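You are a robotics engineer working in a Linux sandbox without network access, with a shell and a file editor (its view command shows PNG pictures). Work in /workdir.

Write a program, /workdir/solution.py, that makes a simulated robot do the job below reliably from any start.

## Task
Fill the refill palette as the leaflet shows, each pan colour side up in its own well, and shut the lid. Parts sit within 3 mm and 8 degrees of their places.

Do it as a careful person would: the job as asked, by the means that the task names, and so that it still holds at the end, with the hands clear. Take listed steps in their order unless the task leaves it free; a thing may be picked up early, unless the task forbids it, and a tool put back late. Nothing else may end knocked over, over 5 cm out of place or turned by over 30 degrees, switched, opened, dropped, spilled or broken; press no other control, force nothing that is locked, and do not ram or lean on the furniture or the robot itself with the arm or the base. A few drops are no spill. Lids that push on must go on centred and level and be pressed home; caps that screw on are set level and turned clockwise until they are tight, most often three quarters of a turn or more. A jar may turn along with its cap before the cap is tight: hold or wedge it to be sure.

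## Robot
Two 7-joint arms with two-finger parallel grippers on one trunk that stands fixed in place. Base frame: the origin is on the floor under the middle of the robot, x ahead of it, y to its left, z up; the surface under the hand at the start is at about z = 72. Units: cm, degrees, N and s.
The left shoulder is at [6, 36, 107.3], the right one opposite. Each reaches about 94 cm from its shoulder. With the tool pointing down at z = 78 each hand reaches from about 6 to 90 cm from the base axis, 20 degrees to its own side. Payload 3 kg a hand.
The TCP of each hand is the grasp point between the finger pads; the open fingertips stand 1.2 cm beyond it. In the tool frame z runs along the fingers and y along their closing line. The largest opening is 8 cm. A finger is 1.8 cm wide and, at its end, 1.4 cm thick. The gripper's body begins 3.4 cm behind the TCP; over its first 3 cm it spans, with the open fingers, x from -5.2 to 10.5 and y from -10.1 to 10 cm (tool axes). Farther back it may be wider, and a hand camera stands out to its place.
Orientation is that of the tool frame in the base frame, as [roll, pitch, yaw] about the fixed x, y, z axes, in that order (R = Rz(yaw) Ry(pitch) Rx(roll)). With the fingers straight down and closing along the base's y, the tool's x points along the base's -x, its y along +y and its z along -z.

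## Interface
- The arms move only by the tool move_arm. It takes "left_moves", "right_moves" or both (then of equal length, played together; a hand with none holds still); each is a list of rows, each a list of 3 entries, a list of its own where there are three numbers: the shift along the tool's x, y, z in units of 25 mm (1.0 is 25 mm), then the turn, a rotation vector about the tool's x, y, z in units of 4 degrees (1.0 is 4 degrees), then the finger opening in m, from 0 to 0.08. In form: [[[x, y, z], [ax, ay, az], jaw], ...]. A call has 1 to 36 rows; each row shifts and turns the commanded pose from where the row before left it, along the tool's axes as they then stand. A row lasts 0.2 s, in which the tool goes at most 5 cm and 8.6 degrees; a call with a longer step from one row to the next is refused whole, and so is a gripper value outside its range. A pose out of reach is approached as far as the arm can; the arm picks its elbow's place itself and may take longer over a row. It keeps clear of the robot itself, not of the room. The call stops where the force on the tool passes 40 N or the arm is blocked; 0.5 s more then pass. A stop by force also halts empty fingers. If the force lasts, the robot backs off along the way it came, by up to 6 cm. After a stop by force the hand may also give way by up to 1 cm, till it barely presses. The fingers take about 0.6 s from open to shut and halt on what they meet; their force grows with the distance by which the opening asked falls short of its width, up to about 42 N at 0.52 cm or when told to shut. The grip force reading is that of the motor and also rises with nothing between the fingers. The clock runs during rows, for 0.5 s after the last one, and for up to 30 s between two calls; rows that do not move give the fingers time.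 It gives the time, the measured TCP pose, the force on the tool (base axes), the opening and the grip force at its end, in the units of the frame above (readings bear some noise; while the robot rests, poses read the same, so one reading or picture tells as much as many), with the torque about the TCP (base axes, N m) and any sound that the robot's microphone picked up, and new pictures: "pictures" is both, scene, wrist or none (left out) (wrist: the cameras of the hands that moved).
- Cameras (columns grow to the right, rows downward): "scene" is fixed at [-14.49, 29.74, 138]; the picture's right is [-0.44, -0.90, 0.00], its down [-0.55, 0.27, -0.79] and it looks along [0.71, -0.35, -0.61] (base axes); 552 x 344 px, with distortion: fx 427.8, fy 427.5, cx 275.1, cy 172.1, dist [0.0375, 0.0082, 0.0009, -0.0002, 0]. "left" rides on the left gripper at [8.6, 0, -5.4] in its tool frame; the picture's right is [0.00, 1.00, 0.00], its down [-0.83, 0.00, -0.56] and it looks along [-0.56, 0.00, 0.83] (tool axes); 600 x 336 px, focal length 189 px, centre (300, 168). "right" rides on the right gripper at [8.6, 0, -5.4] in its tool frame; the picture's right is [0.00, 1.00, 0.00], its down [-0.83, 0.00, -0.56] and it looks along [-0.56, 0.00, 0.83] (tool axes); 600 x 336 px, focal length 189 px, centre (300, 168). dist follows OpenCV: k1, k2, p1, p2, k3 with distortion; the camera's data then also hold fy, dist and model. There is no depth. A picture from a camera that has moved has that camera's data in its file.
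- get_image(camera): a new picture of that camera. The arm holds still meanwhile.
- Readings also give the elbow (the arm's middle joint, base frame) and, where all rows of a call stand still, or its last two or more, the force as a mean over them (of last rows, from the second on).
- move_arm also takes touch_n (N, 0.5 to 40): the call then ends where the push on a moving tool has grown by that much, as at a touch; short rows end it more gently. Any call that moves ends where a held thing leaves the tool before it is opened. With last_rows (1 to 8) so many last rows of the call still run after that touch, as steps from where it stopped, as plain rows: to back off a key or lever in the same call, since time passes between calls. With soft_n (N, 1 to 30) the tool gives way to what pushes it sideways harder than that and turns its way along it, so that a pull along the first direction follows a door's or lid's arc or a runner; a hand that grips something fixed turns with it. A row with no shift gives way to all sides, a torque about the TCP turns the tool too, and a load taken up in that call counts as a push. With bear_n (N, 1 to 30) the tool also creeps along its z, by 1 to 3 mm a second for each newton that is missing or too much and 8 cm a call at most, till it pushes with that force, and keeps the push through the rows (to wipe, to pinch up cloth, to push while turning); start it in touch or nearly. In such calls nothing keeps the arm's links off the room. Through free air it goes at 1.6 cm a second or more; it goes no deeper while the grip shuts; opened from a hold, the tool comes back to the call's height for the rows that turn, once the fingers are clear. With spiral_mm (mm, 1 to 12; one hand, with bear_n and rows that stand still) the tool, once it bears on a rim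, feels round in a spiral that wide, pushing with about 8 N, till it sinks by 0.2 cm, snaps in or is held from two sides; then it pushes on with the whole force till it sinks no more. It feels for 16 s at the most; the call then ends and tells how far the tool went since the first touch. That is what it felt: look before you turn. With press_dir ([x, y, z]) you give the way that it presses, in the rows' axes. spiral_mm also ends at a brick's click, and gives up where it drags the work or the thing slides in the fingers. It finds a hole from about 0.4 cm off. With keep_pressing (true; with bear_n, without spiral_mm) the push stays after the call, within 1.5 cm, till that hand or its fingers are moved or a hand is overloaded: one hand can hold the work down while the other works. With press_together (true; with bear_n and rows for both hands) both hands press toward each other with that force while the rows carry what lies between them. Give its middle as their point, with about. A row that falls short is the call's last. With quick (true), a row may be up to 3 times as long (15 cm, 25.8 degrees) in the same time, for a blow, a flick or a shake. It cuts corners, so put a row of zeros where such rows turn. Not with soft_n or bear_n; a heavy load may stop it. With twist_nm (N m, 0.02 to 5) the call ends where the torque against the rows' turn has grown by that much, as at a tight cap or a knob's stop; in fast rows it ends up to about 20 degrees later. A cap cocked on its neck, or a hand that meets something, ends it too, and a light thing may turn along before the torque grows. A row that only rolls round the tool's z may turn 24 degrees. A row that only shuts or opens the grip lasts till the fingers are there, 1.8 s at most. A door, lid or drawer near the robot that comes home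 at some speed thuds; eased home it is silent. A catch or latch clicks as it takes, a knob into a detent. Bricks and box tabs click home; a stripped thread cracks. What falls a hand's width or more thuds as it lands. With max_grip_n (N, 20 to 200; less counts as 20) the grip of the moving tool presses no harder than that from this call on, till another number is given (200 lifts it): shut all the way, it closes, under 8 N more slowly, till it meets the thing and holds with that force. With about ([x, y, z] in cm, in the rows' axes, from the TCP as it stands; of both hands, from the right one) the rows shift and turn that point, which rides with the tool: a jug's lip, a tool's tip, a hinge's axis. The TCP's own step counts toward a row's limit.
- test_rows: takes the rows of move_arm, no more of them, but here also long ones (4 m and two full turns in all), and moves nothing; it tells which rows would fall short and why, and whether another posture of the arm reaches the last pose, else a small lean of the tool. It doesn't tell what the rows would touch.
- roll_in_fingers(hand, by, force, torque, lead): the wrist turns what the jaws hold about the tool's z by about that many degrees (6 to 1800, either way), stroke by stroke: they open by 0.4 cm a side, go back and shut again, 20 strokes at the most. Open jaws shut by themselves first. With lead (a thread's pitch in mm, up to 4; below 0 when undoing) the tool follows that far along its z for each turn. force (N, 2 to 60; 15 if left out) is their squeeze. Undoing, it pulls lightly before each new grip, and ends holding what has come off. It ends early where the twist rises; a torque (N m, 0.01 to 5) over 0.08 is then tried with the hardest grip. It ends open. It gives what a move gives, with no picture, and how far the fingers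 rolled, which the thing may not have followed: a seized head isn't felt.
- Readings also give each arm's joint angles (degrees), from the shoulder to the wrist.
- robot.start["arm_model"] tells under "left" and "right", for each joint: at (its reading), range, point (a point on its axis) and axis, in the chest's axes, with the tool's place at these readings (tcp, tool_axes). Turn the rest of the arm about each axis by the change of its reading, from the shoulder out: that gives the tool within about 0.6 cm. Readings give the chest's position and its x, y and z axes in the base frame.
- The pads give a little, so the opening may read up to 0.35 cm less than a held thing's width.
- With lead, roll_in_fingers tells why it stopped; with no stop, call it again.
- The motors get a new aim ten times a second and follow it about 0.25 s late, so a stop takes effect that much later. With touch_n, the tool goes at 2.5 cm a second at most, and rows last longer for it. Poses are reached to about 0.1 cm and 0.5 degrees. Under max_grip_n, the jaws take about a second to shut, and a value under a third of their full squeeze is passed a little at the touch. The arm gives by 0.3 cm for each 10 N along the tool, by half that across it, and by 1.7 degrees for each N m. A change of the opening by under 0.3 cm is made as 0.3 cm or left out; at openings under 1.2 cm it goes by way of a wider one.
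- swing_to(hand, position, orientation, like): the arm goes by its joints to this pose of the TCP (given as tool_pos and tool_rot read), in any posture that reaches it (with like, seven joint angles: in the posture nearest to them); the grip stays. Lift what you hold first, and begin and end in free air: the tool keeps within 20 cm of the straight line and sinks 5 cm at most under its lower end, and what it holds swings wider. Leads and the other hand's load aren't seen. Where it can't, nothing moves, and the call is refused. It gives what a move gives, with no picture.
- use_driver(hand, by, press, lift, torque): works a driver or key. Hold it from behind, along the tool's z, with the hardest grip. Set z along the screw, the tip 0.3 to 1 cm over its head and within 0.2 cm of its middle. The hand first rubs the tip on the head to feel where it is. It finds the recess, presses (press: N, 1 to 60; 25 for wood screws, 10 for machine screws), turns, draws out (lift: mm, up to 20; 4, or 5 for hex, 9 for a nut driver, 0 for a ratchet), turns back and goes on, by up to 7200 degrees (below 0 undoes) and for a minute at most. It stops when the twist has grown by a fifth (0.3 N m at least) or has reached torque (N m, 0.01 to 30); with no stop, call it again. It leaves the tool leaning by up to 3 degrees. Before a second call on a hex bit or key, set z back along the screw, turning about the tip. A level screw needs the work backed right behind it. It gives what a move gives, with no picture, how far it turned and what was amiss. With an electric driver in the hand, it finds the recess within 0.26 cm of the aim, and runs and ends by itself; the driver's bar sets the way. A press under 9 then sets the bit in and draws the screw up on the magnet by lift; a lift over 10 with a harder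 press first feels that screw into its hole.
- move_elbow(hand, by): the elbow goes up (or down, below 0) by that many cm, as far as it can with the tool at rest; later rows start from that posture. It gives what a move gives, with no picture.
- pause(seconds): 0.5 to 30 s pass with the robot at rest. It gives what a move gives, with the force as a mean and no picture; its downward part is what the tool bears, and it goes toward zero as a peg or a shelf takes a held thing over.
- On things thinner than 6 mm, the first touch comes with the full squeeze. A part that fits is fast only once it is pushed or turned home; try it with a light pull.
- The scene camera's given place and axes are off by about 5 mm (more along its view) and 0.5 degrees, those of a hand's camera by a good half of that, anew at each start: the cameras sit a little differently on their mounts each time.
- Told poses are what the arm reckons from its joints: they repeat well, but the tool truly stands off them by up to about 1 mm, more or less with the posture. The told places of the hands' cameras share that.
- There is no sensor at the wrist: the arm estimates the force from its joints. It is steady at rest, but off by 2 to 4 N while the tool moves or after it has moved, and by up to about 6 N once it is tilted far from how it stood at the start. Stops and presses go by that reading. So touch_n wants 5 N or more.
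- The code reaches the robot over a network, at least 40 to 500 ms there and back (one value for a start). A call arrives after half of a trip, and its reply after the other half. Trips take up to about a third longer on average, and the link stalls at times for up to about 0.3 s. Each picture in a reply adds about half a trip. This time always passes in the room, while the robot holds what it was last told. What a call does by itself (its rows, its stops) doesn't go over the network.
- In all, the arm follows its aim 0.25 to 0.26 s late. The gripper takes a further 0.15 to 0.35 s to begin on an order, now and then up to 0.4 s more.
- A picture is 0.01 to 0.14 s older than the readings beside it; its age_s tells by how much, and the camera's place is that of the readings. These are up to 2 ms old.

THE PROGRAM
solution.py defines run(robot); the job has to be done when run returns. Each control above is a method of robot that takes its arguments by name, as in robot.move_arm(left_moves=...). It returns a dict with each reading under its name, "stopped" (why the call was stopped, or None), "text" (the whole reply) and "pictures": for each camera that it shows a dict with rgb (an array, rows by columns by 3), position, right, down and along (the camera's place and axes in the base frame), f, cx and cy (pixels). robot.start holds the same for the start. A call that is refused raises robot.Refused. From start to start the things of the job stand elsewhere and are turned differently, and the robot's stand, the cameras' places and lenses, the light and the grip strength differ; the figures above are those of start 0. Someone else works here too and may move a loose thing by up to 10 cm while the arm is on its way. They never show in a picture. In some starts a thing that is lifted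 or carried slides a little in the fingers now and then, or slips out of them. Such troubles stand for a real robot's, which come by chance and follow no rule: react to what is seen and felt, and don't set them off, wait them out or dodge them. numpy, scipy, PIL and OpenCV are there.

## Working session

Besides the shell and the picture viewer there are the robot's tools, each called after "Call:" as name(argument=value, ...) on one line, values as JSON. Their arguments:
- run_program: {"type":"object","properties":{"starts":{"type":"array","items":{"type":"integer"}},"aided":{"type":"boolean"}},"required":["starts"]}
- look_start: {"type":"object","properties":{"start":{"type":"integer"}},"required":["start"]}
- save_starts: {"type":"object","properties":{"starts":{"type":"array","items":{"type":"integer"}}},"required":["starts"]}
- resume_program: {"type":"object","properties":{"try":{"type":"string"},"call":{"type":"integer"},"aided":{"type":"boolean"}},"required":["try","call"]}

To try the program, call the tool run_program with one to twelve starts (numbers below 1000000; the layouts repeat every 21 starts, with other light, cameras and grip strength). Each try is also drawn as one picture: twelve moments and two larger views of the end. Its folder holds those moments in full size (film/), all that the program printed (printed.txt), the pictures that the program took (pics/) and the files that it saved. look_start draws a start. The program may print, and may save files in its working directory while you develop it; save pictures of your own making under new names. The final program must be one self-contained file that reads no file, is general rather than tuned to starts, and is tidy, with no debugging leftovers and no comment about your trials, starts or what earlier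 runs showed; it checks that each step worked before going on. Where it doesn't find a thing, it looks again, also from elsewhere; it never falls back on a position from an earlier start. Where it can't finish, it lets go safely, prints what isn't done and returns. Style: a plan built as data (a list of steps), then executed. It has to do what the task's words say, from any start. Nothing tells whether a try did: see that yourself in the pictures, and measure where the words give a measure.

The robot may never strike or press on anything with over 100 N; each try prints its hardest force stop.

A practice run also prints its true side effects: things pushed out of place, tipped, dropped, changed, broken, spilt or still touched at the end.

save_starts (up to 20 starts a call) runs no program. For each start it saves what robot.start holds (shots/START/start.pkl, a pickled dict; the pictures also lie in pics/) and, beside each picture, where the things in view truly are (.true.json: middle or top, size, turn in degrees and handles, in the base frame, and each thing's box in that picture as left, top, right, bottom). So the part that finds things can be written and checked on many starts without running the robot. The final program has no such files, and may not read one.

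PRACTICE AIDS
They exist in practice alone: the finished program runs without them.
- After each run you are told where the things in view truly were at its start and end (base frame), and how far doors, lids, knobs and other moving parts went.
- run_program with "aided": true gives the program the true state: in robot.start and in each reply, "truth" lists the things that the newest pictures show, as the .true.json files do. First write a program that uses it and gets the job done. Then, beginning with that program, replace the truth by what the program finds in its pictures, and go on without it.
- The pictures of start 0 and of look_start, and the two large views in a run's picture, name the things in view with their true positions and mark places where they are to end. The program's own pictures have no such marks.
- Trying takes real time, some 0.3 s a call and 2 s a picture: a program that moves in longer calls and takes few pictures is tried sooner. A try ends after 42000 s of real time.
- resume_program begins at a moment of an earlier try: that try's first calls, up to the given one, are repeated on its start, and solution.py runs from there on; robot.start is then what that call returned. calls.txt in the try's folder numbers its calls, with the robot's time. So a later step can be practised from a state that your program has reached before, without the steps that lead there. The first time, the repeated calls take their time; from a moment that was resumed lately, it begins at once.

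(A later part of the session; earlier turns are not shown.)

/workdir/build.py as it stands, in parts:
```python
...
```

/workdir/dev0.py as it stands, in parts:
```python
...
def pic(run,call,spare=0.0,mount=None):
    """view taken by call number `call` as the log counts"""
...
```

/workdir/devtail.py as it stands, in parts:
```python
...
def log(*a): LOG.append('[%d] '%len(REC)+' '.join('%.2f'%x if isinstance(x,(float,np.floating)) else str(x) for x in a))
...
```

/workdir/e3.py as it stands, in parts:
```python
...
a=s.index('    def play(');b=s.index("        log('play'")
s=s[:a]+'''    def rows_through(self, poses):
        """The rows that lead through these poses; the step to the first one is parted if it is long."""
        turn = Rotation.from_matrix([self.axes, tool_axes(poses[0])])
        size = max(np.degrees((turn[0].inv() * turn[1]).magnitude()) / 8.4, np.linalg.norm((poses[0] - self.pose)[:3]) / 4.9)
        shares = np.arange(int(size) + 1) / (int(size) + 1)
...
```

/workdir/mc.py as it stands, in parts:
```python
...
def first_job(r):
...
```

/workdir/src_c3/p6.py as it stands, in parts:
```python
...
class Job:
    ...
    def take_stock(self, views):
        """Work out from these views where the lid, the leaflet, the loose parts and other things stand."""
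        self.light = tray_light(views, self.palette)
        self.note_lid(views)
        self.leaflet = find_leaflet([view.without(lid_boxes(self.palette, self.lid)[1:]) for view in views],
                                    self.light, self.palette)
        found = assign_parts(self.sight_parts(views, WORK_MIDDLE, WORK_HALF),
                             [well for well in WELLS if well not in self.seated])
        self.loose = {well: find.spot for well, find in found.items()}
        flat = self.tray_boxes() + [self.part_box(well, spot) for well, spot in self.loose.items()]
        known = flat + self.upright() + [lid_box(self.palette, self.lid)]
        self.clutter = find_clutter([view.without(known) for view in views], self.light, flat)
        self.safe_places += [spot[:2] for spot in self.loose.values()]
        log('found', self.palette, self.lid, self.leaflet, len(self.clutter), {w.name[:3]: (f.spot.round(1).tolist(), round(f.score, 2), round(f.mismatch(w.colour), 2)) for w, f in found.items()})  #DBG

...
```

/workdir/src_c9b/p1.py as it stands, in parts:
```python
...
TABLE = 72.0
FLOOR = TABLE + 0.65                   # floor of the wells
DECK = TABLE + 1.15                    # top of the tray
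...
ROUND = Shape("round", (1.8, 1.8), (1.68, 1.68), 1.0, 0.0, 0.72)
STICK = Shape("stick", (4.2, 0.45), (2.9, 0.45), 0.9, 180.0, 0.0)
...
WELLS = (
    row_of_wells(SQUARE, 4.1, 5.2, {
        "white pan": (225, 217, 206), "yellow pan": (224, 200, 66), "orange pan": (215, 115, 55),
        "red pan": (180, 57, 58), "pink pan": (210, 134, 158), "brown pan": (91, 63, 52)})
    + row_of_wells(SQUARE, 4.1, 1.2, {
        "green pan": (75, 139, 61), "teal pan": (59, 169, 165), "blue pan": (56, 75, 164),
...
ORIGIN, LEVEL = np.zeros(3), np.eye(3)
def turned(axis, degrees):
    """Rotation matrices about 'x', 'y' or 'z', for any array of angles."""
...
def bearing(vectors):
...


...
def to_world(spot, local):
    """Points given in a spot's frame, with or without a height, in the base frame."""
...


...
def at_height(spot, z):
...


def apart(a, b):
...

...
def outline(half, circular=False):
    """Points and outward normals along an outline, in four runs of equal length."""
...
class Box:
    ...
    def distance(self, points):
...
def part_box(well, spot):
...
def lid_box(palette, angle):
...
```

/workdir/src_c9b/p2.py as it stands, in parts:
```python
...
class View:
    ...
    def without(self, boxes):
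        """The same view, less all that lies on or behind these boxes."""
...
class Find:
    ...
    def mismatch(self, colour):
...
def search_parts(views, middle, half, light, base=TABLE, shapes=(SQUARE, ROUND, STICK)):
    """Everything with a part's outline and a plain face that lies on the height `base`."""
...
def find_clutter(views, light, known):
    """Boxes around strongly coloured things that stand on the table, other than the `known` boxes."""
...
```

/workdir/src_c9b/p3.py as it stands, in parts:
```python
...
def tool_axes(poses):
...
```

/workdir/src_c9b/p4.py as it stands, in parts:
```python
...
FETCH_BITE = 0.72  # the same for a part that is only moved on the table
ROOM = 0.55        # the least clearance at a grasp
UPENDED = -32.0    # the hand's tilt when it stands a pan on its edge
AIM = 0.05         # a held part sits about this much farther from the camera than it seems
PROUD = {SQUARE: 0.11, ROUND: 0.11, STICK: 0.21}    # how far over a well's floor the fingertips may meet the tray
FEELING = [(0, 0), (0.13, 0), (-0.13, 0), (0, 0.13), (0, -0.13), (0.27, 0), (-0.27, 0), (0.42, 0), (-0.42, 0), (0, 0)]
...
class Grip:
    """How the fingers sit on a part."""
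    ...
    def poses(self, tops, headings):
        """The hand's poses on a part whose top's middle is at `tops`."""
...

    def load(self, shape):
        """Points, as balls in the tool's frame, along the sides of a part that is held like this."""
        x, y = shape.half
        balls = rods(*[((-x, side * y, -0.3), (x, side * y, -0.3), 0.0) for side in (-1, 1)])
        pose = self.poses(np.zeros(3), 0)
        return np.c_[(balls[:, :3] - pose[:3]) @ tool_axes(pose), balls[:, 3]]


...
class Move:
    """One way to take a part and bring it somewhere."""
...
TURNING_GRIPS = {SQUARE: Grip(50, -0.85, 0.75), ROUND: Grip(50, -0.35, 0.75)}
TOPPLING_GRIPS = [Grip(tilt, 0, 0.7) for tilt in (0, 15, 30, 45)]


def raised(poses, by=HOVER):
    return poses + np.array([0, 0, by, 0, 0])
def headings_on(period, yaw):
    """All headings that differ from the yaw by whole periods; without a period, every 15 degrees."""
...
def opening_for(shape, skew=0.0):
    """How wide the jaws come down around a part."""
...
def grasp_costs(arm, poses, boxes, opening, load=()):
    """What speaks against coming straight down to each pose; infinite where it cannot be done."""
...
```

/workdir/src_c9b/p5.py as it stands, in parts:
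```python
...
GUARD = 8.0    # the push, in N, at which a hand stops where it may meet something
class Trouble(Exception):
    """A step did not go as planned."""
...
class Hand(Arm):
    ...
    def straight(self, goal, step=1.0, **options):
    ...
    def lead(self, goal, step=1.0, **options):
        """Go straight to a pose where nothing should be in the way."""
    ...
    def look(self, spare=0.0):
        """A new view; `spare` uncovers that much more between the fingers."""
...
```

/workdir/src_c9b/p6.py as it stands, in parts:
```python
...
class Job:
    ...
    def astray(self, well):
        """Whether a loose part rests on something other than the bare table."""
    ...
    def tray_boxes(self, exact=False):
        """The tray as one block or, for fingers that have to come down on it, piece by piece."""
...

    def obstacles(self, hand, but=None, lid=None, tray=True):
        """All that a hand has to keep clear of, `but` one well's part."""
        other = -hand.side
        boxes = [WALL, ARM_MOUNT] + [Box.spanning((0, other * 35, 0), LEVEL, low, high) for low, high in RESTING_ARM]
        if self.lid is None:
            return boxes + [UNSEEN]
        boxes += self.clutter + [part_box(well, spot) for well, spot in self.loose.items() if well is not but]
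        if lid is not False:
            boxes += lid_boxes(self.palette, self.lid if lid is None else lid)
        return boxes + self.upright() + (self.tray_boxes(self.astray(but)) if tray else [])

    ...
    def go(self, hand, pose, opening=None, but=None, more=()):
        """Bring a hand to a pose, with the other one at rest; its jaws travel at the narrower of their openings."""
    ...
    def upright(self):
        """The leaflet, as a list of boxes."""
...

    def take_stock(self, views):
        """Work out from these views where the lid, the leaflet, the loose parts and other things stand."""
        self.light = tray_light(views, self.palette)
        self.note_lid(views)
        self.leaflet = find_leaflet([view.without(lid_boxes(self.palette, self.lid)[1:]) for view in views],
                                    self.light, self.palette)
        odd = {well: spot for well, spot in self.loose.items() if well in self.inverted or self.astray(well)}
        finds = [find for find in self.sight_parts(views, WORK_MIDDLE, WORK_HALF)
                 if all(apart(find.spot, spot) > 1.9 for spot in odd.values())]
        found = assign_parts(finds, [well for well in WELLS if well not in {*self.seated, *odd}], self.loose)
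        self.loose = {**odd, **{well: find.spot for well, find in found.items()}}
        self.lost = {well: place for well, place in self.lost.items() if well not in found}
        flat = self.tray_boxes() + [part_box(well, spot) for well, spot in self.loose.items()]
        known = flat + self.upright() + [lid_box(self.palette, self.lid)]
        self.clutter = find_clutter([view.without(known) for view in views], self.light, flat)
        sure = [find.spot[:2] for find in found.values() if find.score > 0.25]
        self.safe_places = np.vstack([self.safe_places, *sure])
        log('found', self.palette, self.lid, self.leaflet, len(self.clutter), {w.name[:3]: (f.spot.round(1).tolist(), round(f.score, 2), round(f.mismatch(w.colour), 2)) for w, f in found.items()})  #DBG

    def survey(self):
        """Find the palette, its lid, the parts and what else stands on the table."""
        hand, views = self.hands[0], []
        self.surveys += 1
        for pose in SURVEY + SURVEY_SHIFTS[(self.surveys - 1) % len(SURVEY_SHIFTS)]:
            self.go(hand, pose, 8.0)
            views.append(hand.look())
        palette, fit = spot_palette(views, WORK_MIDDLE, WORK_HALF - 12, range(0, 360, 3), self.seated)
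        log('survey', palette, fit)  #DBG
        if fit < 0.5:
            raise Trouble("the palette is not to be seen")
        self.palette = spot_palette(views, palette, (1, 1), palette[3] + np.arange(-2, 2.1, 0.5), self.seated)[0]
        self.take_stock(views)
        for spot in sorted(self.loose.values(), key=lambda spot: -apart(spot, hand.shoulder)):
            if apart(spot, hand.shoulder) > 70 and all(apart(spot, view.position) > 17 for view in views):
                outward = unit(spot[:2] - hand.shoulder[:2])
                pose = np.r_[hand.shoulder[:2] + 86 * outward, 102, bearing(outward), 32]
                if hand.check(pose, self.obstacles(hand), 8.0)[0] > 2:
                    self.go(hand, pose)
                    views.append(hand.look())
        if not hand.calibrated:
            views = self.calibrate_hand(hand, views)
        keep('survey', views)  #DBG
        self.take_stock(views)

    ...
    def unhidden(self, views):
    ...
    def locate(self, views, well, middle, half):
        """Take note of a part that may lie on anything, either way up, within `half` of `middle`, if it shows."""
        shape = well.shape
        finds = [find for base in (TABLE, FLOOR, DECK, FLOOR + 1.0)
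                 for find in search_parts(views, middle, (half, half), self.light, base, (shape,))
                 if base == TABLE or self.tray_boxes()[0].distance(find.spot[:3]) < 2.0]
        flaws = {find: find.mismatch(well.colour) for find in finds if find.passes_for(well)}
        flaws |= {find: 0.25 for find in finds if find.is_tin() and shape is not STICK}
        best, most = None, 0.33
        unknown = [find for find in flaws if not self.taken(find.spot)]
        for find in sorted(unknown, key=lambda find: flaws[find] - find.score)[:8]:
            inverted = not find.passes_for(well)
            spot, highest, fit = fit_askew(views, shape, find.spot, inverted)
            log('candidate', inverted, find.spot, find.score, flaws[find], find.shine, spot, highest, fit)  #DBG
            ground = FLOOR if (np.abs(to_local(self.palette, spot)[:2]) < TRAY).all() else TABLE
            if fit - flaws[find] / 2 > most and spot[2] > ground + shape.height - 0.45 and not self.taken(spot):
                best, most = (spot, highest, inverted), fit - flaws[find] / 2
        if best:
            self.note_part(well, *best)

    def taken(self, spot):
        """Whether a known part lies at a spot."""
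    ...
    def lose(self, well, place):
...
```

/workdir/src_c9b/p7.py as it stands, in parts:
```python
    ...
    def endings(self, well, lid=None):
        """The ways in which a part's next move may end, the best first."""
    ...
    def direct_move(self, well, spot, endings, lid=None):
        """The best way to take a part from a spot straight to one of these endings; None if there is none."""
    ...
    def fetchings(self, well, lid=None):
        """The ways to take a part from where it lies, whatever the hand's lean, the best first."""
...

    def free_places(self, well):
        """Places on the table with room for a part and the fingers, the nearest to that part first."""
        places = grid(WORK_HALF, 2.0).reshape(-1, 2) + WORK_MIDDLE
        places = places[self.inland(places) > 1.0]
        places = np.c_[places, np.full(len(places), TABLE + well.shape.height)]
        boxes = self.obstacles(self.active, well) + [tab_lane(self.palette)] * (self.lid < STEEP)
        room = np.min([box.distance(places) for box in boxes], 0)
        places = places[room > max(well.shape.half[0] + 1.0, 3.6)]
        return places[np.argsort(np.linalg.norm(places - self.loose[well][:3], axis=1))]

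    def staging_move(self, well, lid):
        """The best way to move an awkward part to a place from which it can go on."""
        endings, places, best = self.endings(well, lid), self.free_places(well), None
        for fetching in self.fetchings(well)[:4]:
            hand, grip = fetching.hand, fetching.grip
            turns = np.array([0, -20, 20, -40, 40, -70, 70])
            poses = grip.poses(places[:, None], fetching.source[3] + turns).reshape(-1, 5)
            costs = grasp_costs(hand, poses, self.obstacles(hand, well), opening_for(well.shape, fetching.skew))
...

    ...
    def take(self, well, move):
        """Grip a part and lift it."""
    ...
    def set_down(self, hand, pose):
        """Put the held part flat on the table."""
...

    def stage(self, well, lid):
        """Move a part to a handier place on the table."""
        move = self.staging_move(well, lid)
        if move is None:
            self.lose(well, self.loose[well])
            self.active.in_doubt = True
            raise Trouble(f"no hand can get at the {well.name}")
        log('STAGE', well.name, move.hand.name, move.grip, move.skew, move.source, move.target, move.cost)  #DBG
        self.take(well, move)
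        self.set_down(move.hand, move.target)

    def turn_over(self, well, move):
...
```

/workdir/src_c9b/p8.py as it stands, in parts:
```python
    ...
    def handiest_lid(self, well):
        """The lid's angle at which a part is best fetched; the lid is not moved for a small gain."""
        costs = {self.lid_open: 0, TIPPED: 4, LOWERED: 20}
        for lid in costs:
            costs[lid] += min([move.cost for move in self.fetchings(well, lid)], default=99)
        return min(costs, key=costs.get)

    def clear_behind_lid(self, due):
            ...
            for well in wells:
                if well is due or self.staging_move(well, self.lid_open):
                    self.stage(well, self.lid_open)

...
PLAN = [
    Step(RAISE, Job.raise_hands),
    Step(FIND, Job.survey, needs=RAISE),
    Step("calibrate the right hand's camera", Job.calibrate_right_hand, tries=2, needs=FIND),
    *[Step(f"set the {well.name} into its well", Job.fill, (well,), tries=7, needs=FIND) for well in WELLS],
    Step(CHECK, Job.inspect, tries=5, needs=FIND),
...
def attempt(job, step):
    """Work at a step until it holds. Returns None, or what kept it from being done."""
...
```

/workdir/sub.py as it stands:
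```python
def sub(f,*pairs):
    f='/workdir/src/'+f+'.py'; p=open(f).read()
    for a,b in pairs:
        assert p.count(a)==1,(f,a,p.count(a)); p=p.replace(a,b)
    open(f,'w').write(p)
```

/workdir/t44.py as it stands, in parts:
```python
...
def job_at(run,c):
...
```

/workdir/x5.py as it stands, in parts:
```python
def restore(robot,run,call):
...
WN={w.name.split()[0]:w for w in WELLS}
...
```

```bash
cd /workdir && cat xres.py > x5.py && cat >> x5.py <<'E'
def _run(robot):
    job=restore(robot,'032_start73',241)
    pan=WN['teal']; job.loose[pan]=spot=np.array([92.3,4.4,73,26.]); tool=WN['second']; hand=job.hands[0]
    head=bearing(spot[:2]-hand.shoulder[:2]); grip=Grip(42,-2.0,0.72)
    src=grip.poses(np.zeros(3),0); tip=(np.array([4.0,0,-0.8])-src[:3])@tool_axes(src)
    pose=np.r_[0,0,0,head,32.]; pose[:3]=spot[:3]-0.3*turned('z',head)[:,0]-tool_axes(pose)@tip
    print(pose,grasp_costs(hand,pose[None],job.obstacles(hand,pan),0.9))
    job.endings=lambda well,lid=None:[Move(0,hand,grip,0.0,None,pose)]
    for _ in range(3):
        move=job.direct_move(tool,job.loose[tool],job.endings(tool))
        if move: break
        job.stage(tool,job.lid)
    print(move)
    job.take(tool,move)
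    job.go(hand,raised(pose,2.0),but=tool); hand.look(1.2)
    hand.straight(raised(pose,-0.3),0.14); print(hand.pose-pose,hand.reading['left_wrist_force']); hand.look(1.2)
    hand.straight(raised(pose,-0.4)-np.r_[6*turned('z',head)[:,0],0,0],0.4); print(hand.pose-pose,hand.reading['left_wrist_force']); hand.look(1.2)
    hand.straight(raised(hand.pose,2.0))
    job.set_down(hand,move.source)
E
python build.py dev x5.py
```

```text
2140 lines
```

Call:
resume_program(try="032_start73", call=261)

```text
start 73: the program ran to its end; ended at 464 s after 33 calls; force stops 0; side effects: none; picture: runs/034_start73/film.png
truly, at the start (base frame, cm): refill palette middle [53.1, -10.8, 72.6], turned 81.0 degrees; white eyeshadow pan middle [84.5, -0.4, 72.5], turned -3.0 degrees; yellow eyeshadow pan middle [77.5, 0.7, 72.5], turned -55.0 degrees; orange eyeshadow pan middle [52.7, 10.6, 72.5], turned 67.0 degrees; red eyeshadow pan middle [82.2, -13.0, 72.5], turned 79.0 degrees; pink eyeshadow pan middle [86.9, -22.7, 72.5], turned -44.0 degrees; brown eyeshadow pan middle [67.2, -14.6, 72.5], turned 123.0 degrees; green eyeshadow pan middle [68.3, -3.0, 72.5], turned -157.0 degrees; teal eyeshadow pan middle [86.9, 4.5, 72.5], turned -71.0 degrees; blue eyeshadow pan middle [75.0, -10.4, 72.5], turned 111.0 degrees; purple eyeshadow pan middle [82.1, 13.9, 72.5], turned -144.0 degrees; grey eyeshadow pan middle [61.6, 12.1, 72.5], turned -13.0 degrees; black eyeshadow pan middle [78.8, -22.6, 72.5], turned 95.0 degrees; highlighter pan middle [37.4, -4.7, 72.5], turned 76.0 degrees; rose blush pan middle [30.1, 3.5, 72.5], turned -73.0 degrees; peach blush pan middle [30.2, -7.4, 72.5], turned 13.0 degrees
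truly, at the end (base frame, cm): refill palette middle [53.1, -11.0, 72.6], turned 81.0 degrees; white eyeshadow pan middle [46.4, -20.3, 73.2], turned -9.0 degrees; yellow eyeshadow pan middle [47.0, -16.2, 73.2], turned 81.0 degrees; orange eyeshadow pan middle [47.6, -12.2, 73.2], turned 81.0 degrees; red eyeshadow pan middle [48.3, -8.2, 73.2], turned -99.0 degrees; pink eyeshadow pan middle [48.9, -4.1, 73.2], turned 81.0 degrees; brown eyeshadow pan middle [49.7, 0.0, 73.2], turned 171.0 degrees; green eyeshadow pan middle [50.3, -20.9, 73.1], turned 171.0 degrees; teal eyeshadow pan middle [92.0, 4.5, 72.5], turned -64.0 degrees; blue eyeshadow pan middle [75.0, -10.4, 72.5], turned 111.0 degrees; purple eyeshadow pan middle [82.1, 13.9, 72.5], turned -144.0 degrees; grey eyeshadow pan middle [61.6, 12.1, 72.5], turned -13.0 degrees; black eyeshadow pan middle [78.8, -22.6, 72.5], turned 95.0 degrees; highlighter pan middle [37.4, -4.7, 72.5], turned 76.0 degrees; rose blush pan middle [30.1, 3.5, 72.5], turned -73.0 degrees; peach blush pan middle [30.2, -7.4, 72.5], turned 13.0 degrees
[ 86.73   6.44  75.59 -20.11  32.  ] [3.51]
Move(cost=7.967255548700424, hand=<<run_path>.Hand object at 0x7f168cc1ea50>, grip=Grip(tilt=42, shift=-2.0, bite=0.72), skew=0.0, source=array([ 40.33,  10.79,  73.67, 220.  ,  42.  ]), target=array([ 86.73,   6.44,  75.59, -20.11,  32.  ]))
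[-0.09  0.06 -0.26  0.2   0.3 ] [0.1, -0.1, 0.3]
[-5.56  2.12 -0.38 -0.15 -0.3 ] [-0.7, -0.7, -1.6]
33 calls; slips 0 troubles 0 []
```

```bash
cd /workdir && python - <<'E'
import glob,cv2,numpy as np
f=sorted(glob.glob('runs/034_start73/pics/*.png'))[-3:]; print(f)
cv2.imwrite('v/a.png',np.hstack([cv2.imread(x)[:,170:430] for x in f]))
E
```

```text
['runs/034_start73/pics/316_left.png', 'runs/034_start73/pics/318_left.png', 'runs/034_start73/pics/320_left.png']
```

View /workdir/v/a.png

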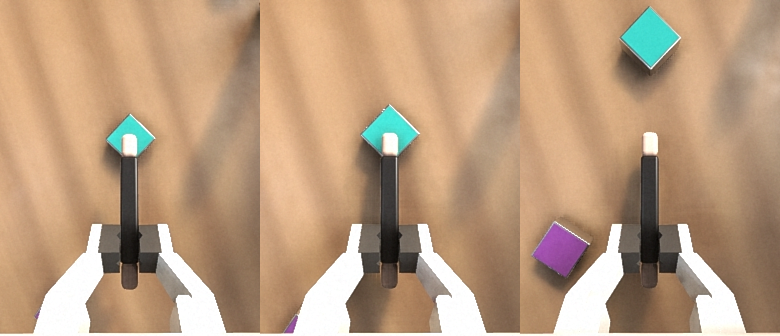

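```bash
cd /workdir && sed -i 's/head,32\./head,25./; s/raised(pose,-0.3),0.14/raised(pose,-0.1),0.14/; s/raised(pose,-0.4)-np.r_\[6\*/raised(pose,-1.5)-np.r_[5*/' x5.py && python build.py dev x5.py
```

```text
2140 lines
```

Call:
resume_program(try="032_start73", call=261)

```text
start 73: the program ran to its end; ended at 462 s after 33 calls; force stops 0; side effects: none; picture: runs/035_start73/film.png
truly, at the start (base frame, cm): refill palette middle [53.1, -10.8, 72.6], turned 81.0 degrees; white eyeshadow pan middle [84.5, -0.4, 72.5], turned -3.0 degrees; yellow eyeshadow pan middle [77.5, 0.7, 72.5], turned -55.0 degrees; orange eyeshadow pan middle [52.7, 10.6, 72.5], turned 67.0 degrees; red eyeshadow pan middle [82.2, -13.0, 72.5], turned 79.0 degrees; pink eyeshadow pan middle [86.9, -22.7, 72.5], turned -44.0 degrees; brown eyeshadow pan middle [67.2, -14.6, 72.5], turned 123.0 degrees; green eyeshadow pan middle [68.3, -3.0, 72.5], turned -157.0 degrees; teal eyeshadow pan middle [86.9, 4.5, 72.5], turned -71.0 degrees; blue eyeshadow pan middle [75.0, -10.4, 72.5], turned 111.0 degrees; purple eyeshadow pan middle [82.1, 13.9, 72.5], turned -144.0 degrees; grey eyeshadow pan middle [61.6, 12.1, 72.5], turned -13.0 degrees; black eyeshadow pan middle [78.8, -22.6, 72.5], turned 95.0 degrees; highlighter pan middle [37.4, -4.7, 72.5], turned 76.0 degrees; rose blush pan middle [30.1, 3.5, 72.5], turned -73.0 degrees; peach blush pan middle [30.2, -7.4, 72.5], turned 13.0 degrees
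truly, at the end (base frame, cm): refill palette middle [53.1, -11.0, 72.6], turned 81.0 degrees; white eyeshadow pan middle [46.4, -20.3, 73.2], turned -9.0 degrees; yellow eyeshadow pan middle [47.0, -16.2, 73.2], turned 81.0 degrees; orange eyeshadow pan middle [47.6, -12.2, 73.2], turned 81.0 degrees; red eyeshadow pan middle [48.3, -8.2, 73.2], turned -99.0 degrees; pink eyeshadow pan middle [48.9, -4.1, 73.2], turned 81.0 degrees; brown eyeshadow pan middle [49.7, 0.0, 73.2], turned 171.0 degrees; green eyeshadow pan middle [50.3, -20.9, 73.1], turned 171.0 degrees; teal eyeshadow pan middle [89.6, 5.3, 72.5], turned -63.0 degrees; blue eyeshadow pan middle [75.0, -10.4, 72.5], turned 111.0 degrees; purple eyeshadow pan middle [82.1, 13.9, 72.5], turned -144.0 degrees; grey eyeshadow pan middle [61.6, 12.1, 72.5], turned -13.0 degrees; black eyeshadow pan middle [78.8, -22.6, 72.5], turned 95.0 degrees; highlighter pan middle [37.4, -4.7, 72.5], turned 76.0 degrees; rose blush pan middle [30.1, 3.5, 72.5], turned -73.0 degrees; peach blush pan middle [30.2, -7.4, 72.5], turned 13.0 degrees
[ 87.06   6.32  76.26 -20.11  25.  ] [6.13]
Move(cost=7.967255548700424, hand=<<run_path>.Hand object at 0x7f21057daa50>, grip=Grip(tilt=42, shift=-2.0, bite=0.72), skew=0.0, source=array([ 40.33,  10.79,  73.67, 220.  ,  42.  ]), target=array([ 87.06,   6.32,  76.26, -20.11,  25.  ]))
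[-0.08  0.04 -0.13 -0.03 -0.  ] [-0.7, -0.5, -1.5]
[-4.65  1.68 -1.54  0.25 -0.3 ] [-0.5, -1.8, -0.7]
33 calls; slips 0 troubles 0 []
```

```bash
cd /workdir && cat > t48.py <<'E'
from t44 import *
run='032_start68'
job=job_at(run,419); w=WN['first']; place=np.array([49.24,6.37,DECK,0]); job.lose(w,place)
views=job.unhidden([pic(run,c) for c in (415,417,419)])
for base in (TABLE,FLOOR,TABLE+1,DECK):
    print(base,[(f.spot.round(1),round(f.score,2),round(f.mismatch(w.colour),2)) for f in search_parts(views,place,(13,13),job.light,base,(STICK,))])
E
python t48.py; sed -n '/^def assign_parts/,/^def fit_palette/p' src/p2.py
```

```text
72.0 []
72.65 [(array([ 43.5,   9.2,  73.6, 155. ]), 0.59, 0.02)]
73.0 [(array([ 43.7,   9.2,  73.9, 155. ]), 0.59, 0.05)]
73.15 [(array([ 43.8,   9.4,  74.1, 155. ]), 0.52, 0.04)]
def assign_parts(finds, wells, known):
    """For each well the find that is its part, where there is a likely one; `known` spots decide close calls."""
    kept = []
    for find in sorted(finds, key=lambda find: -find.score):
        plausible = min(find.mismatch(well.colour) for well in WELLS if well.shape is find.shape) < 0.6
        if plausible and all(apart(find.spot, other.spot) > 1.9 for other in kept):
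            kept.append(find)
    cost = np.full((len(wells), len(kept) + len(wells)), 0.18)
    for i, well in enumerate(wells):
        for j, find in enumerate(kept):
            familiar = well in known and apart(known[well], find.spot) < 1.5
            cost[i, j] = find.mismatch(well.colour) - find.score - 0.15 * familiar if find.shape is well.shape else 9
    return {wells[i]: kept[j] for i, j in zip(*linear_sum_assignment(cost)) if j < len(kept)}


def fit_handle(view, spot, reach, swing):
    """The outline of an applicator's handle, whose dark flank and end make it seem larger toward the camera."""
    camera = to_local(spot, view.position)
    swell = np.clip(camera[:2] / camera[2], -1, 1) * (0.12, 0.3)
    found, shares, growth = fit_outline(view, spot_in(spot, swell, spot[2]), np.add(STICK.face, (0, abs(swell[1]))),
                                        False, bright_edge, reach, swing)
    return spot_in(found, -swell, spot[2]), shares, growth


def fit_part(view, shape, spot, reach=0.4, swing=8.0, inverted=False, sides=2.4):
    """A level part's exact spot, starting from a rough one; None unless so many sides of its outline are there."""
    if shape is STICK:
        found, shares, growth = fit_handle(view, spot, reach, swing)
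    else:
        found, shares, growth = fit_outline(view, spot, shape.half if inverted else shape.face, shape is ROUND,
                                            partial(face_edge, face=face_colour(view, shape, spot)),
                                            reach, swing if shape.period else 0.0)
    log('fit', shape.name, found, to_local(spot, found)[:2], found[3] - spot[3], shares, growth)  #DBG
    return found if shares.sum() > sides and (shares[:2] + shares[2:]).min() > 0.9 and abs(growth) < 0.12 else None


def fit_askew(views, shape, spot, inverted=False):
    """The spot of a part that may lie at any height and aslant, the height of its highest edge, and the fit."""
    dice = np.random.default_rng(0)
    points, normals = (part[1::2] for part in outline(shape.half if inverted else shape.face, shape is ROUND))
    gaps = np.repeat([-0.25, -0.06, 0.06, 0.25], len(points))[:, None]
    points, normals = np.tile(points, (4, 1)), np.tile(normals, (4, 1))
    weights = np.tile(-np.sign(gaps[:, 0]), (len(views), 1))
    if shape is STICK:   # a flank that faces the camera is as dark as the top
        weights *= [((to_local(spot, view.position)[:2] - points) * normals).sum(1) < 0.5 for view in views]
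    faces = [face_colour(view, shape, spot) for view in views]
    slant = 4.0 if shape is STICK else 10.0
    pose, spread = np.r_[spot, 0, 0, 0], np.array([0.3, 0.3, 0.4, 6.0, slant, 10.0 * (shape is not STICK), 0.04])
    for _ in range(18):
        trials = pose + spread * dice.normal(size=(400, 7))
        axes = turned("z", trials[:, 3]) @ turned("y", trials[:, 4]) @ turned("x", trials[:, 5])
        rings = points + (gaps + np.clip(trials[:, 6, None, None], -0.15, 0.1)) * normals
        places = trials[:, None, :3] + rings @ axes.transpose(0, 2, 1)[:, :2]
        unlike = np.array([np.linalg.norm(view.colours(places) - face, axis=-1) / (0.15 * face.mean() + 10)
                           for view, face in zip(views, faces)])
        shown = np.einsum("vtp,vp->t", np.isfinite(unlike), np.abs(weights)).max() + 10
        scores = np.einsum("vtp,vp->t", np.nan_to_num(2 / (1 + unlike ** 2) - 1), weights) / shown
        best = np.argsort(-scores)[:40]
        pose, spread = trials[best].mean(0), 1.15 * trials[best].std(0)
    log('askew', inverted, pose, scores[best].mean())  #DBG
    return pose[:4], pose[2] + shape.half[0] * np.sin(np.radians(np.hypot(*pose[4:6]))), scores[best].mean()


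def fit_palette(view, palette, filled, focus):
```

```bash
cd /workdir && cp -r src src_c10a && python - <<'E'
from sub import sub
sub('p4',
('''UPENDED = -32.0    # the hand's tilt when it stands a pan on its edge
''','''UPENDED = -32.0    # the hand's tilt when it stands a pan on its edge
STROKE = 4.5       # how far a part is drawn along the table at a time
'''),
('''    def load(self, shape):''','''    def raking(self, spot, heading):
        """The ends of a stroke in which a held applicator slopes down to a pan and keeps its tip pressed on it."""
        tcp = turned("y", 17) @ self.poses((0.2 - STICK.half[0], 0, 0.7), 0)[:3]
        return np.array([(*to_world(np.r_[spot[:3], heading], tcp - gone), heading, self.tilt - 17)
                         for gone in (ORIGIN, (STROKE, 0, 1.4))])

    def load(self, shape):'''),
('''TOPPLING_GRIPS = [Grip(tilt, 0, 0.7) for tilt in (0, 15, 30, 45)]
''','''TOPPLING_GRIPS = [Grip(tilt, 0, 0.7) for tilt in (0, 15, 30, 45)]
DRAWING_GRIPS = [Grip(tilt, 0, 0) for tilt in (0, -10, 10, 25, 40, 48, 58)]
RAKING_GRIPS = [Grip(tilt, -2.0, FETCH_BITE) for tilt in (42, 50, 58)]
'''))
sub('p6',
('''    def obstacles(self, hand, but=None, lid=None, tray=True):''','''    def flat_boxes(self):
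        return self.tray_boxes() + [part_box(well, spot) for well, spot in self.loose.items()]

    def obstacles(self, hand, but=None, lid=None, tray=True):'''),
('''    def take_stock(self, views):
        """Work out from these views where the lid, the leaflet, the loose parts and other things stand."""
''','''    def take_stock(self, views, earlier):
        """Work out from these views where the lid, the leaflet, the loose parts and other things stand.

        Parts that were seen `earlier` and do not show now may be covered, so they keep their places.
        """
'''),
('''        self.loose = {**odd, **{well: find.spot for well, find in found.items()}}
''','''        self.loose = {well: find.spot for well, find in found.items()}
        self.loose = {well: spot for well, spot in earlier.items() if not self.taken(spot)} | odd | self.loose
'''),
('''        flat = self.tray_boxes() + [part_box(well, spot) for well, spot in self.loose.items()]
        known = flat + self.upright() + [lid_box(self.palette, self.lid)]
        self.clutter = find_clutter([view.without(known) for view in views], self.light, flat)
''','''        known = self.flat_boxes() + self.upright() + [lid_box(self.palette, self.lid)]
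        self.clutter = find_clutter([view.without(known) for view in views], self.light, self.flat_boxes())
'''),
('''        hand, views = self.hands[0], []
        self.surveys += 1''','''        hand, views, earlier = self.hands[0], [], self.loose
        self.surveys += 1'''),
('''        self.take_stock(views)
        for spot in sorted''','''        self.take_stock(views, earlier)
        for spot in sorted'''),
('''  #DBG
        self.take_stock(views)
''','''  #DBG
        self.take_stock(views, earlier)
'''),
('''if base == TABLE or self.tray_boxes()[0].distance(find.spot[:3]) < 2.0]''','''if base == TABLE or min(box.distance(find.spot[:3]) for box in self.flat_boxes()) < 2.0]'''))
sub('p7',
('''    def free_places(self, well):''','''    def drawings(self, well, lid=None):
        """The ways to draw a part into the open, or nearer, under the shut fingertips, the best first."""
        spot, moves = self.loose[well], []
        rim = to_world(at_height(spot, TABLE + 0.5), outline(well.shape.half, well.shape is ROUND)[0])
        for hand, way in product(self.hands, turned("z", spot[3] + np.arange(0, 360, 30))[..., 0]):
            boxes, shifts = self.obstacles(hand, well, lid), np.linspace(ORIGIN, STROKE * way, 6)
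            gaps = np.min([box.distance(rim + shifts[:, None]).min(1) for box in boxes], 0)
            inland = np.minimum(self.inland(spot[:3] + shifts), 0)
            if gaps.min() < min(gaps[0], 0.5) - 0.1 or inland[-1] < inland[0] - 1.5:
                continue
            rest = 3 * (max(3 - gaps[-1], 0) + max(apart(spot[:3] + shifts[-1], hand.shoulder) - 80, 0)) - inland[-1]
            for grip in DRAWING_GRIPS[:3 if well.shape is STICK else None]:
                starts = grip.poses(spot[:3] + min(well.shape.half[1] + 0.3, 1.1) * way, headings_on(0, spot[3]))
                ends = starts + (*shifts[-1], 0, 0)
                costs = rest + abs(grip.tilt) / 12 + np.maximum(*(grasp_costs(hand, poses, boxes, 0.0)
                                                                  for poses in (starts, ends)))
                moves += [Move(costs[k], hand, grip, 0.0, starts[k], ends[k]) for k in np.flatnonzero(costs < np.inf)]
        return sorted(moves, key=lambda move: move.cost)

    def rakings(self, well):
        """The ways to reach a pan with the tip of an applicator, the best first."""
        spot, moves = self.loose[well], []
        for hand, grip, turn in product(self.hands, RAKING_GRIPS, (0, -20, 20)):
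            stroke = grip.raking(spot, bearing(spot[:3] - hand.shoulder) + turn)
            cost = grasp_costs(hand, stroke, self.obstacles(hand), opening_for(STICK)).max() + abs(turn) / 20
            moves.append(Move(cost, hand, grip, 0.0, None, stroke[0]))
        return sorted((move for move in moves if np.isfinite(move.cost)), key=lambda move: move.cost)

    def free_places(self, well):'''),
('''    def staging_move(self, well, lid):
        """The best way to move an awkward part to a place from which it can go on."""
        endings, places, best = self.endings(well, lid), self.free_places(well), None
''','''    def staging_move(self, well, lid, endings=None):
        """The best way to move an awkward part to a place from which it can go on."""
        endings, places, best = endings or self.endings(well, lid), self.free_places(well), None
'''),
('''    def stage(self, well, lid):
        """Move a part to a handier place on the table."""
        move = self.staging_move(well, lid)
        if move is None:
            self.lose(well, self.loose[well])
            self.active.in_doubt = True
            raise Trouble(f"no hand can get at the {well.name}")
        log('STAGE', well.name, move.hand.name, move.grip, move.skew, move.source, move.target, move.cost)  #DBG
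        self.take(well, move)
        self.set_down(move.hand, move.target)
''','''    def stage(self, well, lid, endings=None):
        """Move a part to a handier place on the table: in the fingers if they get around it, or else by drawing it."""
        spot, tools = self.loose[well], [other for other in self.loose if other.shape is STICK]
        if move := self.staging_move(well, lid, endings):
            log('STAGE', well.name, move.hand.name, move.grip, move.skew, move.source, move.target, move.cost)  #DBG
            self.take(well, move)
            self.set_down(move.hand, move.target)
        elif moves := self.drawings(well):
            self.draw(well, moves[0])
        elif tools and well.shape is not STICK and (moves := self.rakings(well)):
            self.rake(well, tools, moves)
        else:
            self.survey()
            self.lose(well, spot)
            raise Trouble(f"no hand can get at the {well.name}")

    def draw(self, well, move):
        """Draw a part along the table under the shut fingertips."""
        log('DRAW', well.name, move.hand.name, move.grip, move.source, move.target, move.cost)  #DBG
        hand, stroke = move.hand, move.target - move.source
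        self.go(hand, raised(move.source), 0.0)
        hand.straight(raised(move.source, 0.7), touch_n=GUARD)
        hand.straight(raised(move.source, -0.25), 0.14, touch_n=5)
        log('touch', hand.pose - move.source)  #DBG
        if self.astray(well) or hand.pose[2] < move.source[2] + 0.17:
            hand.straight(hand.pose + stroke, 0.4, bear_n=5, press_dir=(-hand.axes[2]).tolist())
        hand.mishaps.append(move.source)    # should the part have stayed, the next try goes otherwise
        self.lose(well, self.loose[well] + stroke[:4])
        hand.straight(raised(hand.pose))

    def rake(self, well, tools, rakings):
        """Draw a pan nearer with the tip of an applicator, or first lay an applicator ready for that."""
        for tool in tools:
            if move := self.direct_move(tool, self.loose[tool], rakings):
                log('RAKE', well.name, tool.name, move.hand.name, move.grip, move.source, move.target, move.cost)  #DBG
                hand, stroke = move.hand, move.grip.raking(self.loose[well], move.target[3])
                self.take(tool, move)
                self.go(hand, raised(move.target, 2.0), but=tool)
                self.lose(well, self.loose[well])
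                for pose in (*stroke, raised(stroke[-1], 2.0)):
                    hand.lead(pose, 0.3)
                return self.set_down(hand, move.source)
        self.stage(tools[0], self.lid, rakings)
'''))
sub('p8',
('''        for lid in costs:
            costs[lid] += min([move.cost for move in self.fetchings(well, lid)], default=99)
        return min(costs, key=costs.get)
''','''        for ways in (self.fetchings, self.drawings):
            totals = {lid: cost + moves[0].cost for lid, cost in costs.items() if (moves := ways(well, lid))}
            if totals:
                return min(totals, key=totals.get)
        return self.lid_open
'''))
E
cat > mc2.py <<'E'
from mc import *
mode=sys.argv[1]; cnt=Counter()
for r,i,spot in pickle.load(open(f'v/bad{mode}.pkl','rb')):
    job=first_job(r); w=WELLS[i]; job.seated=set(WELLS[:i]); job.loose={o:s for o,s in job.loose.items() if o not in job.seated}; job.loose[w]=spot
    steps=[]; t=time.time()
    for _ in range(4):
        lid=job.handiest_lid(w)
        if job.fetchings(w,lid): steps.append('ok'); break
        if m:=job.drawings(w,lid): m=m[0]; steps.append('draw'+('' if lid>60 else 'L')); job.loose[w]=job.loose[w]+(m.target-m.source)[:4]
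        elif w.shape is not STICK and (m:=job.rakings(w)):
            tools=[o for o in job.loose if o.shape is STICK]
            d=any(job.direct_move(o,job.loose[o],m) for o in tools)
            steps.append('rake' if d else 'stage+rake' if job.staging_move(tools[0],job.lid,m) else 'NOTOOL'); job.loose[w]=job.loose[w]-2.8*np.r_[turned('z',m[0].target[3])[:,0],0]
        else: steps.append('FAIL'); break
    cnt[' '.join(steps)]+=1
    if steps[-1]!='ok' or 'NOTOOL' in steps: print(r,w.name,spot.round(1),steps,round(time.time()-t),flush=True)
print(cnt)
E
(OMP_NUM_THREADS=1 timeout 570 python mc2.py A > v/mcA2.txt 2>&1 &  OMP_NUM_THREADS=1 timeout 570 python mc2.py B > v/mcB2.txt 2>&1; wait); cat v/mc?2.txt
```

```text
032_start64 teal pan [97.  12.1 73.  54.1] ['FAIL'] 3
032_start68 pink pan [89.8 -4.8 73.   5.5] ['FAIL'] 2
032_start70 brown pan [93.3 16.9 73.  36.6] ['FAIL'] 3
032_start71 teal pan [91.4 -5.1 73.   3.5] ['FAIL'] 2
032_start71 teal pan [91.6 -0.6 73.  -1.1] ['FAIL'] 2
032_start73 white pan [91.1 -3.9 73.   7.2] ['FAIL'] 2
032_start73 first applicator [ 35.2 -32.9  72.9  45.1] ['FAIL'] 2
031_start56 pink pan [92.9  7.7 73.  83.9] ['FAIL'] 4
031_start56 grey pan [87.6 -0.8 73.  74.7] ['FAIL'] 2
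031_start56 grey pan [91.5  8.3 73.  76.4] ['FAIL'] 3
031_start56 grey pan [91.   4.1 73.  75.4] ['FAIL'] 3
Counter({'draw ok': 25, 'FAIL': 11, 'rake draw ok': 3, 'rake ok': 2, 'rake rake ok': 2, 'stage+rake rake ok': 2, 'drawL ok': 2, 'stage+rake draw ok': 2, 'rake draw draw ok': 1})
Counter({'draw ok': 16, 'drawL ok': 9})
```

```bash
cd /workdir && python - <<'E'
from sub import sub
sub('p7',
('''    def staging_move(self, well, lid, endings=None):''','''    def staging_move(self, well, endings, lid):'''),
('''        endings, places, best = endings or self.endings(well, lid), self.free_places(well), None
''','''        places, best = self.free_places(well), None
'''),
('''        if move := self.staging_move(well, lid, endings):
''','''        endings = endings or self.endings(well, lid)
        if move := self.staging_move(well, endings, lid):
'''),
('''        elif moves := self.drawings(well):''','''        elif endings and (moves := self.drawings(well)):'''),
('''        elif tools and well.shape''','''        elif endings and tools and well.shape'''))
sub('p8',('self.staging_move(well, self.lid_open)','self.staging_move(well, self.endings(well, self.lid_open), self.lid_open)'))
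E
cat xres.py > x6.py && cat >> x6.py <<'E'
def _run(robot):
    t=robot.start['time_s']
    run,call,name,count=('032_start73',250,'teal',1) if t<500 else ('032_start68',411,'first',5)
    job=restore(robot,run,call); w=WN[name]; job.surveys=1
    job.lose(w,at_height(job.active.pose,DECK))
    k=3+WELLS.index(w)
    for step in PLAN[k:k+count]: print(step.aim,attempt(job,step))
E
python build.py dev x6.py
```

```text
2207 lines
```

Call:
resume_program(try="032_start73", call=250)

```text
start 73: the program ran to its end; ended at 745 s after 186 calls; force stops 0; side effects: none; picture: runs/036_start73/film.png
truly, at the start (base frame, cm): refill palette middle [53.1, -10.8, 72.6], turned 81.0 degrees; white eyeshadow pan middle [84.5, -0.4, 72.5], turned -3.0 degrees; yellow eyeshadow pan middle [77.5, 0.7, 72.5], turned -55.0 degrees; orange eyeshadow pan middle [52.7, 10.6, 72.5], turned 67.0 degrees; red eyeshadow pan middle [82.2, -13.0, 72.5], turned 79.0 degrees; pink eyeshadow pan middle [86.9, -22.7, 72.5], turned -44.0 degrees; brown eyeshadow pan middle [67.2, -14.6, 72.5], turned 123.0 degrees; green eyeshadow pan middle [68.3, -3.0, 72.5], turned -157.0 degrees; teal eyeshadow pan middle [86.9, 4.5, 72.5], turned -71.0 degrees; blue eyeshadow pan middle [75.0, -10.4, 72.5], turned 111.0 degrees; purple eyeshadow pan middle [82.1, 13.9, 72.5], turned -144.0 degrees; grey eyeshadow pan middle [61.6, 12.1, 72.5], turned -13.0 degrees; black eyeshadow pan middle [78.8, -22.6, 72.5], turned 95.0 degrees; highlighter pan middle [37.4, -4.7, 72.5], turned 76.0 degrees; rose blush pan middle [30.1, 3.5, 72.5], turned -73.0 degrees; peach blush pan middle [30.2, -7.4, 72.5], turned 13.0 degrees
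truly, at the end (base frame, cm): refill palette middle [53.1, -11.1, 72.6], turned 81.0 degrees; white eyeshadow pan middle [46.4, -20.3, 73.2], turned -9.0 degrees; yellow eyeshadow pan middle [47.0, -16.3, 73.2], turned 81.0 degrees; orange eyeshadow pan middle [47.6, -12.3, 73.2], turned 81.0 degrees; red eyeshadow pan middle [48.3, -8.2, 73.2], turned -99.0 degrees; pink eyeshadow pan middle [48.9, -4.2, 73.2], turned 81.0 degrees; brown eyeshadow pan middle [49.7, -0.1, 73.2], turned 171.0 degrees; green eyeshadow pan middle [50.3, -21.0, 73.2], turned 171.0 degrees; teal eyeshadow pan middle [50.9, -16.9, 73.2], turned -99.0 degrees; blue eyeshadow pan middle [75.0, -10.4, 72.5], turned 111.0 degrees; purple eyeshadow pan middle [82.1, 13.9, 72.5], turned -144.0 degrees; grey eyeshadow pan middle [61.6, 12.1, 72.5], turned -13.0 degrees; black eyeshadow pan middle [78.8, -22.6, 72.5], turned 95.0 degrees; highlighter pan middle [37.4, -4.7, 72.5], turned 76.0 degrees; rose blush pan middle [30.1, 3.5, 72.5], turned -73.0 degrees; peach blush pan middle [30.2, -7.4, 72.5], turned 13.0 degrees
set the teal pan into its well None
186 calls; slips 0 troubles 1 []
```

Call:
resume_program(try="032_start68", call=411)

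```text
start 68: the program ran to its end; ended at 1049 s after 167 calls; force stops 0; side effects: none; picture: runs/037_start68/film.png
truly, at the start (base frame, cm): refill palette middle [55.9, -7.8, 72.6], turned -170.0 degrees; white eyeshadow pan middle [76.4, -10.3, 72.5], turned -155.0 degrees; yellow eyeshadow pan middle [71.5, 5.8, 72.5], turned -11.0 degrees; orange eyeshadow pan middle [63.2, 8.9, 72.5], turned -120.0 degrees; red eyeshadow pan middle [80.8, -3.5, 72.5], turned 54.0 degrees; pink eyeshadow pan middle [85.2, 3.0, 72.5], turned 104.0 degrees; brown eyeshadow pan middle [88.5, 8.0, 72.5], turned -16.0 degrees; green eyeshadow pan middle [82.4, -17.1, 72.5], turned -173.0 degrees; teal eyeshadow pan middle [48.5, -22.3, 72.5], turned 166.0 degrees; blue eyeshadow pan middle [50.7, 6.2, 72.5], turned -5.0 degrees; purple eyeshadow pan middle [51.2, 14.7, 72.5], turned 160.0 degrees; grey eyeshadow pan middle [58.1, 12.4, 72.5], turned 8.0 degrees; black eyeshadow pan middle [68.6, -22.5, 72.5], turned 159.0 degrees; highlighter pan middle [31.5, -9.3, 72.5], turned -39.0 degrees; rose blush pan middle [37.7, -4.9, 72.5], turned -4.0 degrees; peach blush pan middle [44.8, 10.2, 72.5], turned 65.0 degrees
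truly, at the end (base frame, cm): refill palette middle [56.7, -7.5, 72.6], turned -170.0 degrees; white eyeshadow pan middle [67.7, -10.8, 73.2], turned -80.0 degrees; yellow eyeshadow pan middle [63.7, -11.6, 73.2], turned 10.0 degrees; orange eyeshadow pan middle [59.6, -12.3, 73.2], turned -170.0 degrees; red eyeshadow pan middle [55.6, -13.0, 73.2], turned 10.0 degrees; pink eyeshadow pan middle [51.5, -13.7, 73.2], turned 100.0 degrees; brown eyeshadow pan middle [47.5, -14.5, 73.2], turned 10.0 degrees; green eyeshadow pan middle [67.0, -6.9, 73.2], turned -170.0 degrees; teal eyeshadow pan middle [62.9, -7.6, 73.2], turned 101.0 degrees; blue eyeshadow pan middle [58.9, -8.3, 73.2], turned 11.0 degrees; purple eyeshadow pan middle [54.9, -9.1, 73.2], turned -169.0 degrees; grey eyeshadow pan middle [50.9, -9.8, 73.2], turned 11.0 degrees; black eyeshadow pan middle [46.8, -10.6, 73.2], turned -169.0 degrees; highlighter pan middle [64.7, -3.0, 73.1], turned -14.0 degrees; rose blush pan middle [58.9, -4.1, 73.1], turned 36.0 degrees; peach blush pan middle [53.3, -5.2, 73.1], turned 61.0 degrees
set the first applicator into its well None
set the second applicator into its well None
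set the highlighter into its well None
set the rose blush into its well None
set the peach blush into its well None
167 calls; slips 0 troubles 0 []
```

```bash
cd /workdir && for r in 036_start73 037_start68; do W=170 ./lg $r 0 999 'TROUBLE|FOUND|STAGE|SEAT|SLIP|DRAW|RAKE|touch|Error'; done
```

```text
[11] FOUND teal pan [92.34 4.44 72.81 26.38] 72.84 False
[11] RAKE teal pan second applicator left Grip(tilt=50, shift=-2.0, bite=0.72) [40.33 10.79 73.64 220. 50.] [87.35 6.27 76.13 -20.08 33.] 19.23
[46] FOUND teal pan [89.71 5.41 72.83 26.29] 72.96 False
[46] RAKE teal pan second applicator left Grip(tilt=42, shift=-2.0, bite=0.72) [40.32 10.77 73.67 220.02 42.] [84.41 5.41 76.16 -0.08 25.] 11.46
[72] FOUND teal pan [89.18 5.36 72.74 27.73] 72.86 False
[72] DRAW teal pan left G48,0 [88.25 5.95 74.47 -2.27 48.] [84.45 8.35 74.47 -2.27 48.] 23.70
[80] touch [0.11 -0.05 0.01 -0.13 0.2]
[94] FOUND teal pan [89.5 5.43 72.92 26.29] 72.95 False
[94] DRAW teal pan left G48,0 [88.4 5.5 74.47 -3.71 48.] [83.91 5.79 74.47 -3.71 48.] 33.20
[98] touch [0.03 -0.01 0.03 -0.04 0.3]
[111] FOUND teal pan [89.04 5.36 72.91 18.01] 72.98 False
[111] DRAW teal pan left G40,0 [88. 5.02 74.5 -26.99 40.] [83.72 3.63 74.5 -26.99 40.] 24.33
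[123] touch [0.08 -0. 0.03 0.19 0.1]
[134] FOUND teal pan [85.08 4.15 72.88 17.65] 72.96 False
[134] STAGE teal pan left G35,0 0 [85.08 4.15 73.78 17.65 35.] [74. 2. 73.78 17.65 35.] 21.61
[147] SEAT teal pan left G0,0 [73.97 1.99 73.78 17.61 0.] [50.95 -16.88 74.43 -9.2 0.] 5.25
[186] TROUBLE set the teal pan into its well it does not get nearer to its well
[7] FOUND first applicator [43.48 9.31 73.77 154.41] 74.09 False
[7] STAGE first applicator left G10,0 0 [43.48 9.31 74.51 154.41 10.] [52. 6. 73.64 154.41 10.] 24.98
[20] SEAT first applicator left G0,0 [52.1 5.9 73.68 -25.55 0.] [61.25 -0.41 74.33 10.1 0.] 5.39
[81] FOUND second applicator [38.36 -24.32 72.84 26.32] 73.03 False
[81] STAGE second applicator left G0,0 42 [38.36 -24.32 73.38 68.32 0.] [38. -22. 73.38 48.32 0.] 18.35
[93] SEAT second applicator left G0,0 [38.02 -22.04 73.68 48.4 0.] [49.82 -2.41 74.33 10.17 0.] 5.44
[109] SEAT highlighter left G0,0 [31.6 -9.4 73.78 75. 0.] [64.68 -3.07 74.43 100.39 0.] 5.22
[134] SEAT rose blush left G0,0 [37.75 -5.05 73.78 60. 0.] [58.97 -4.1 74.43 100.42 0.] 5.68
[151] SEAT peach blush left G0,0 [44.95 10.1 73.78 105. 0.] [53.28 -5.15 74.43 100.41 0.] 5.97
```

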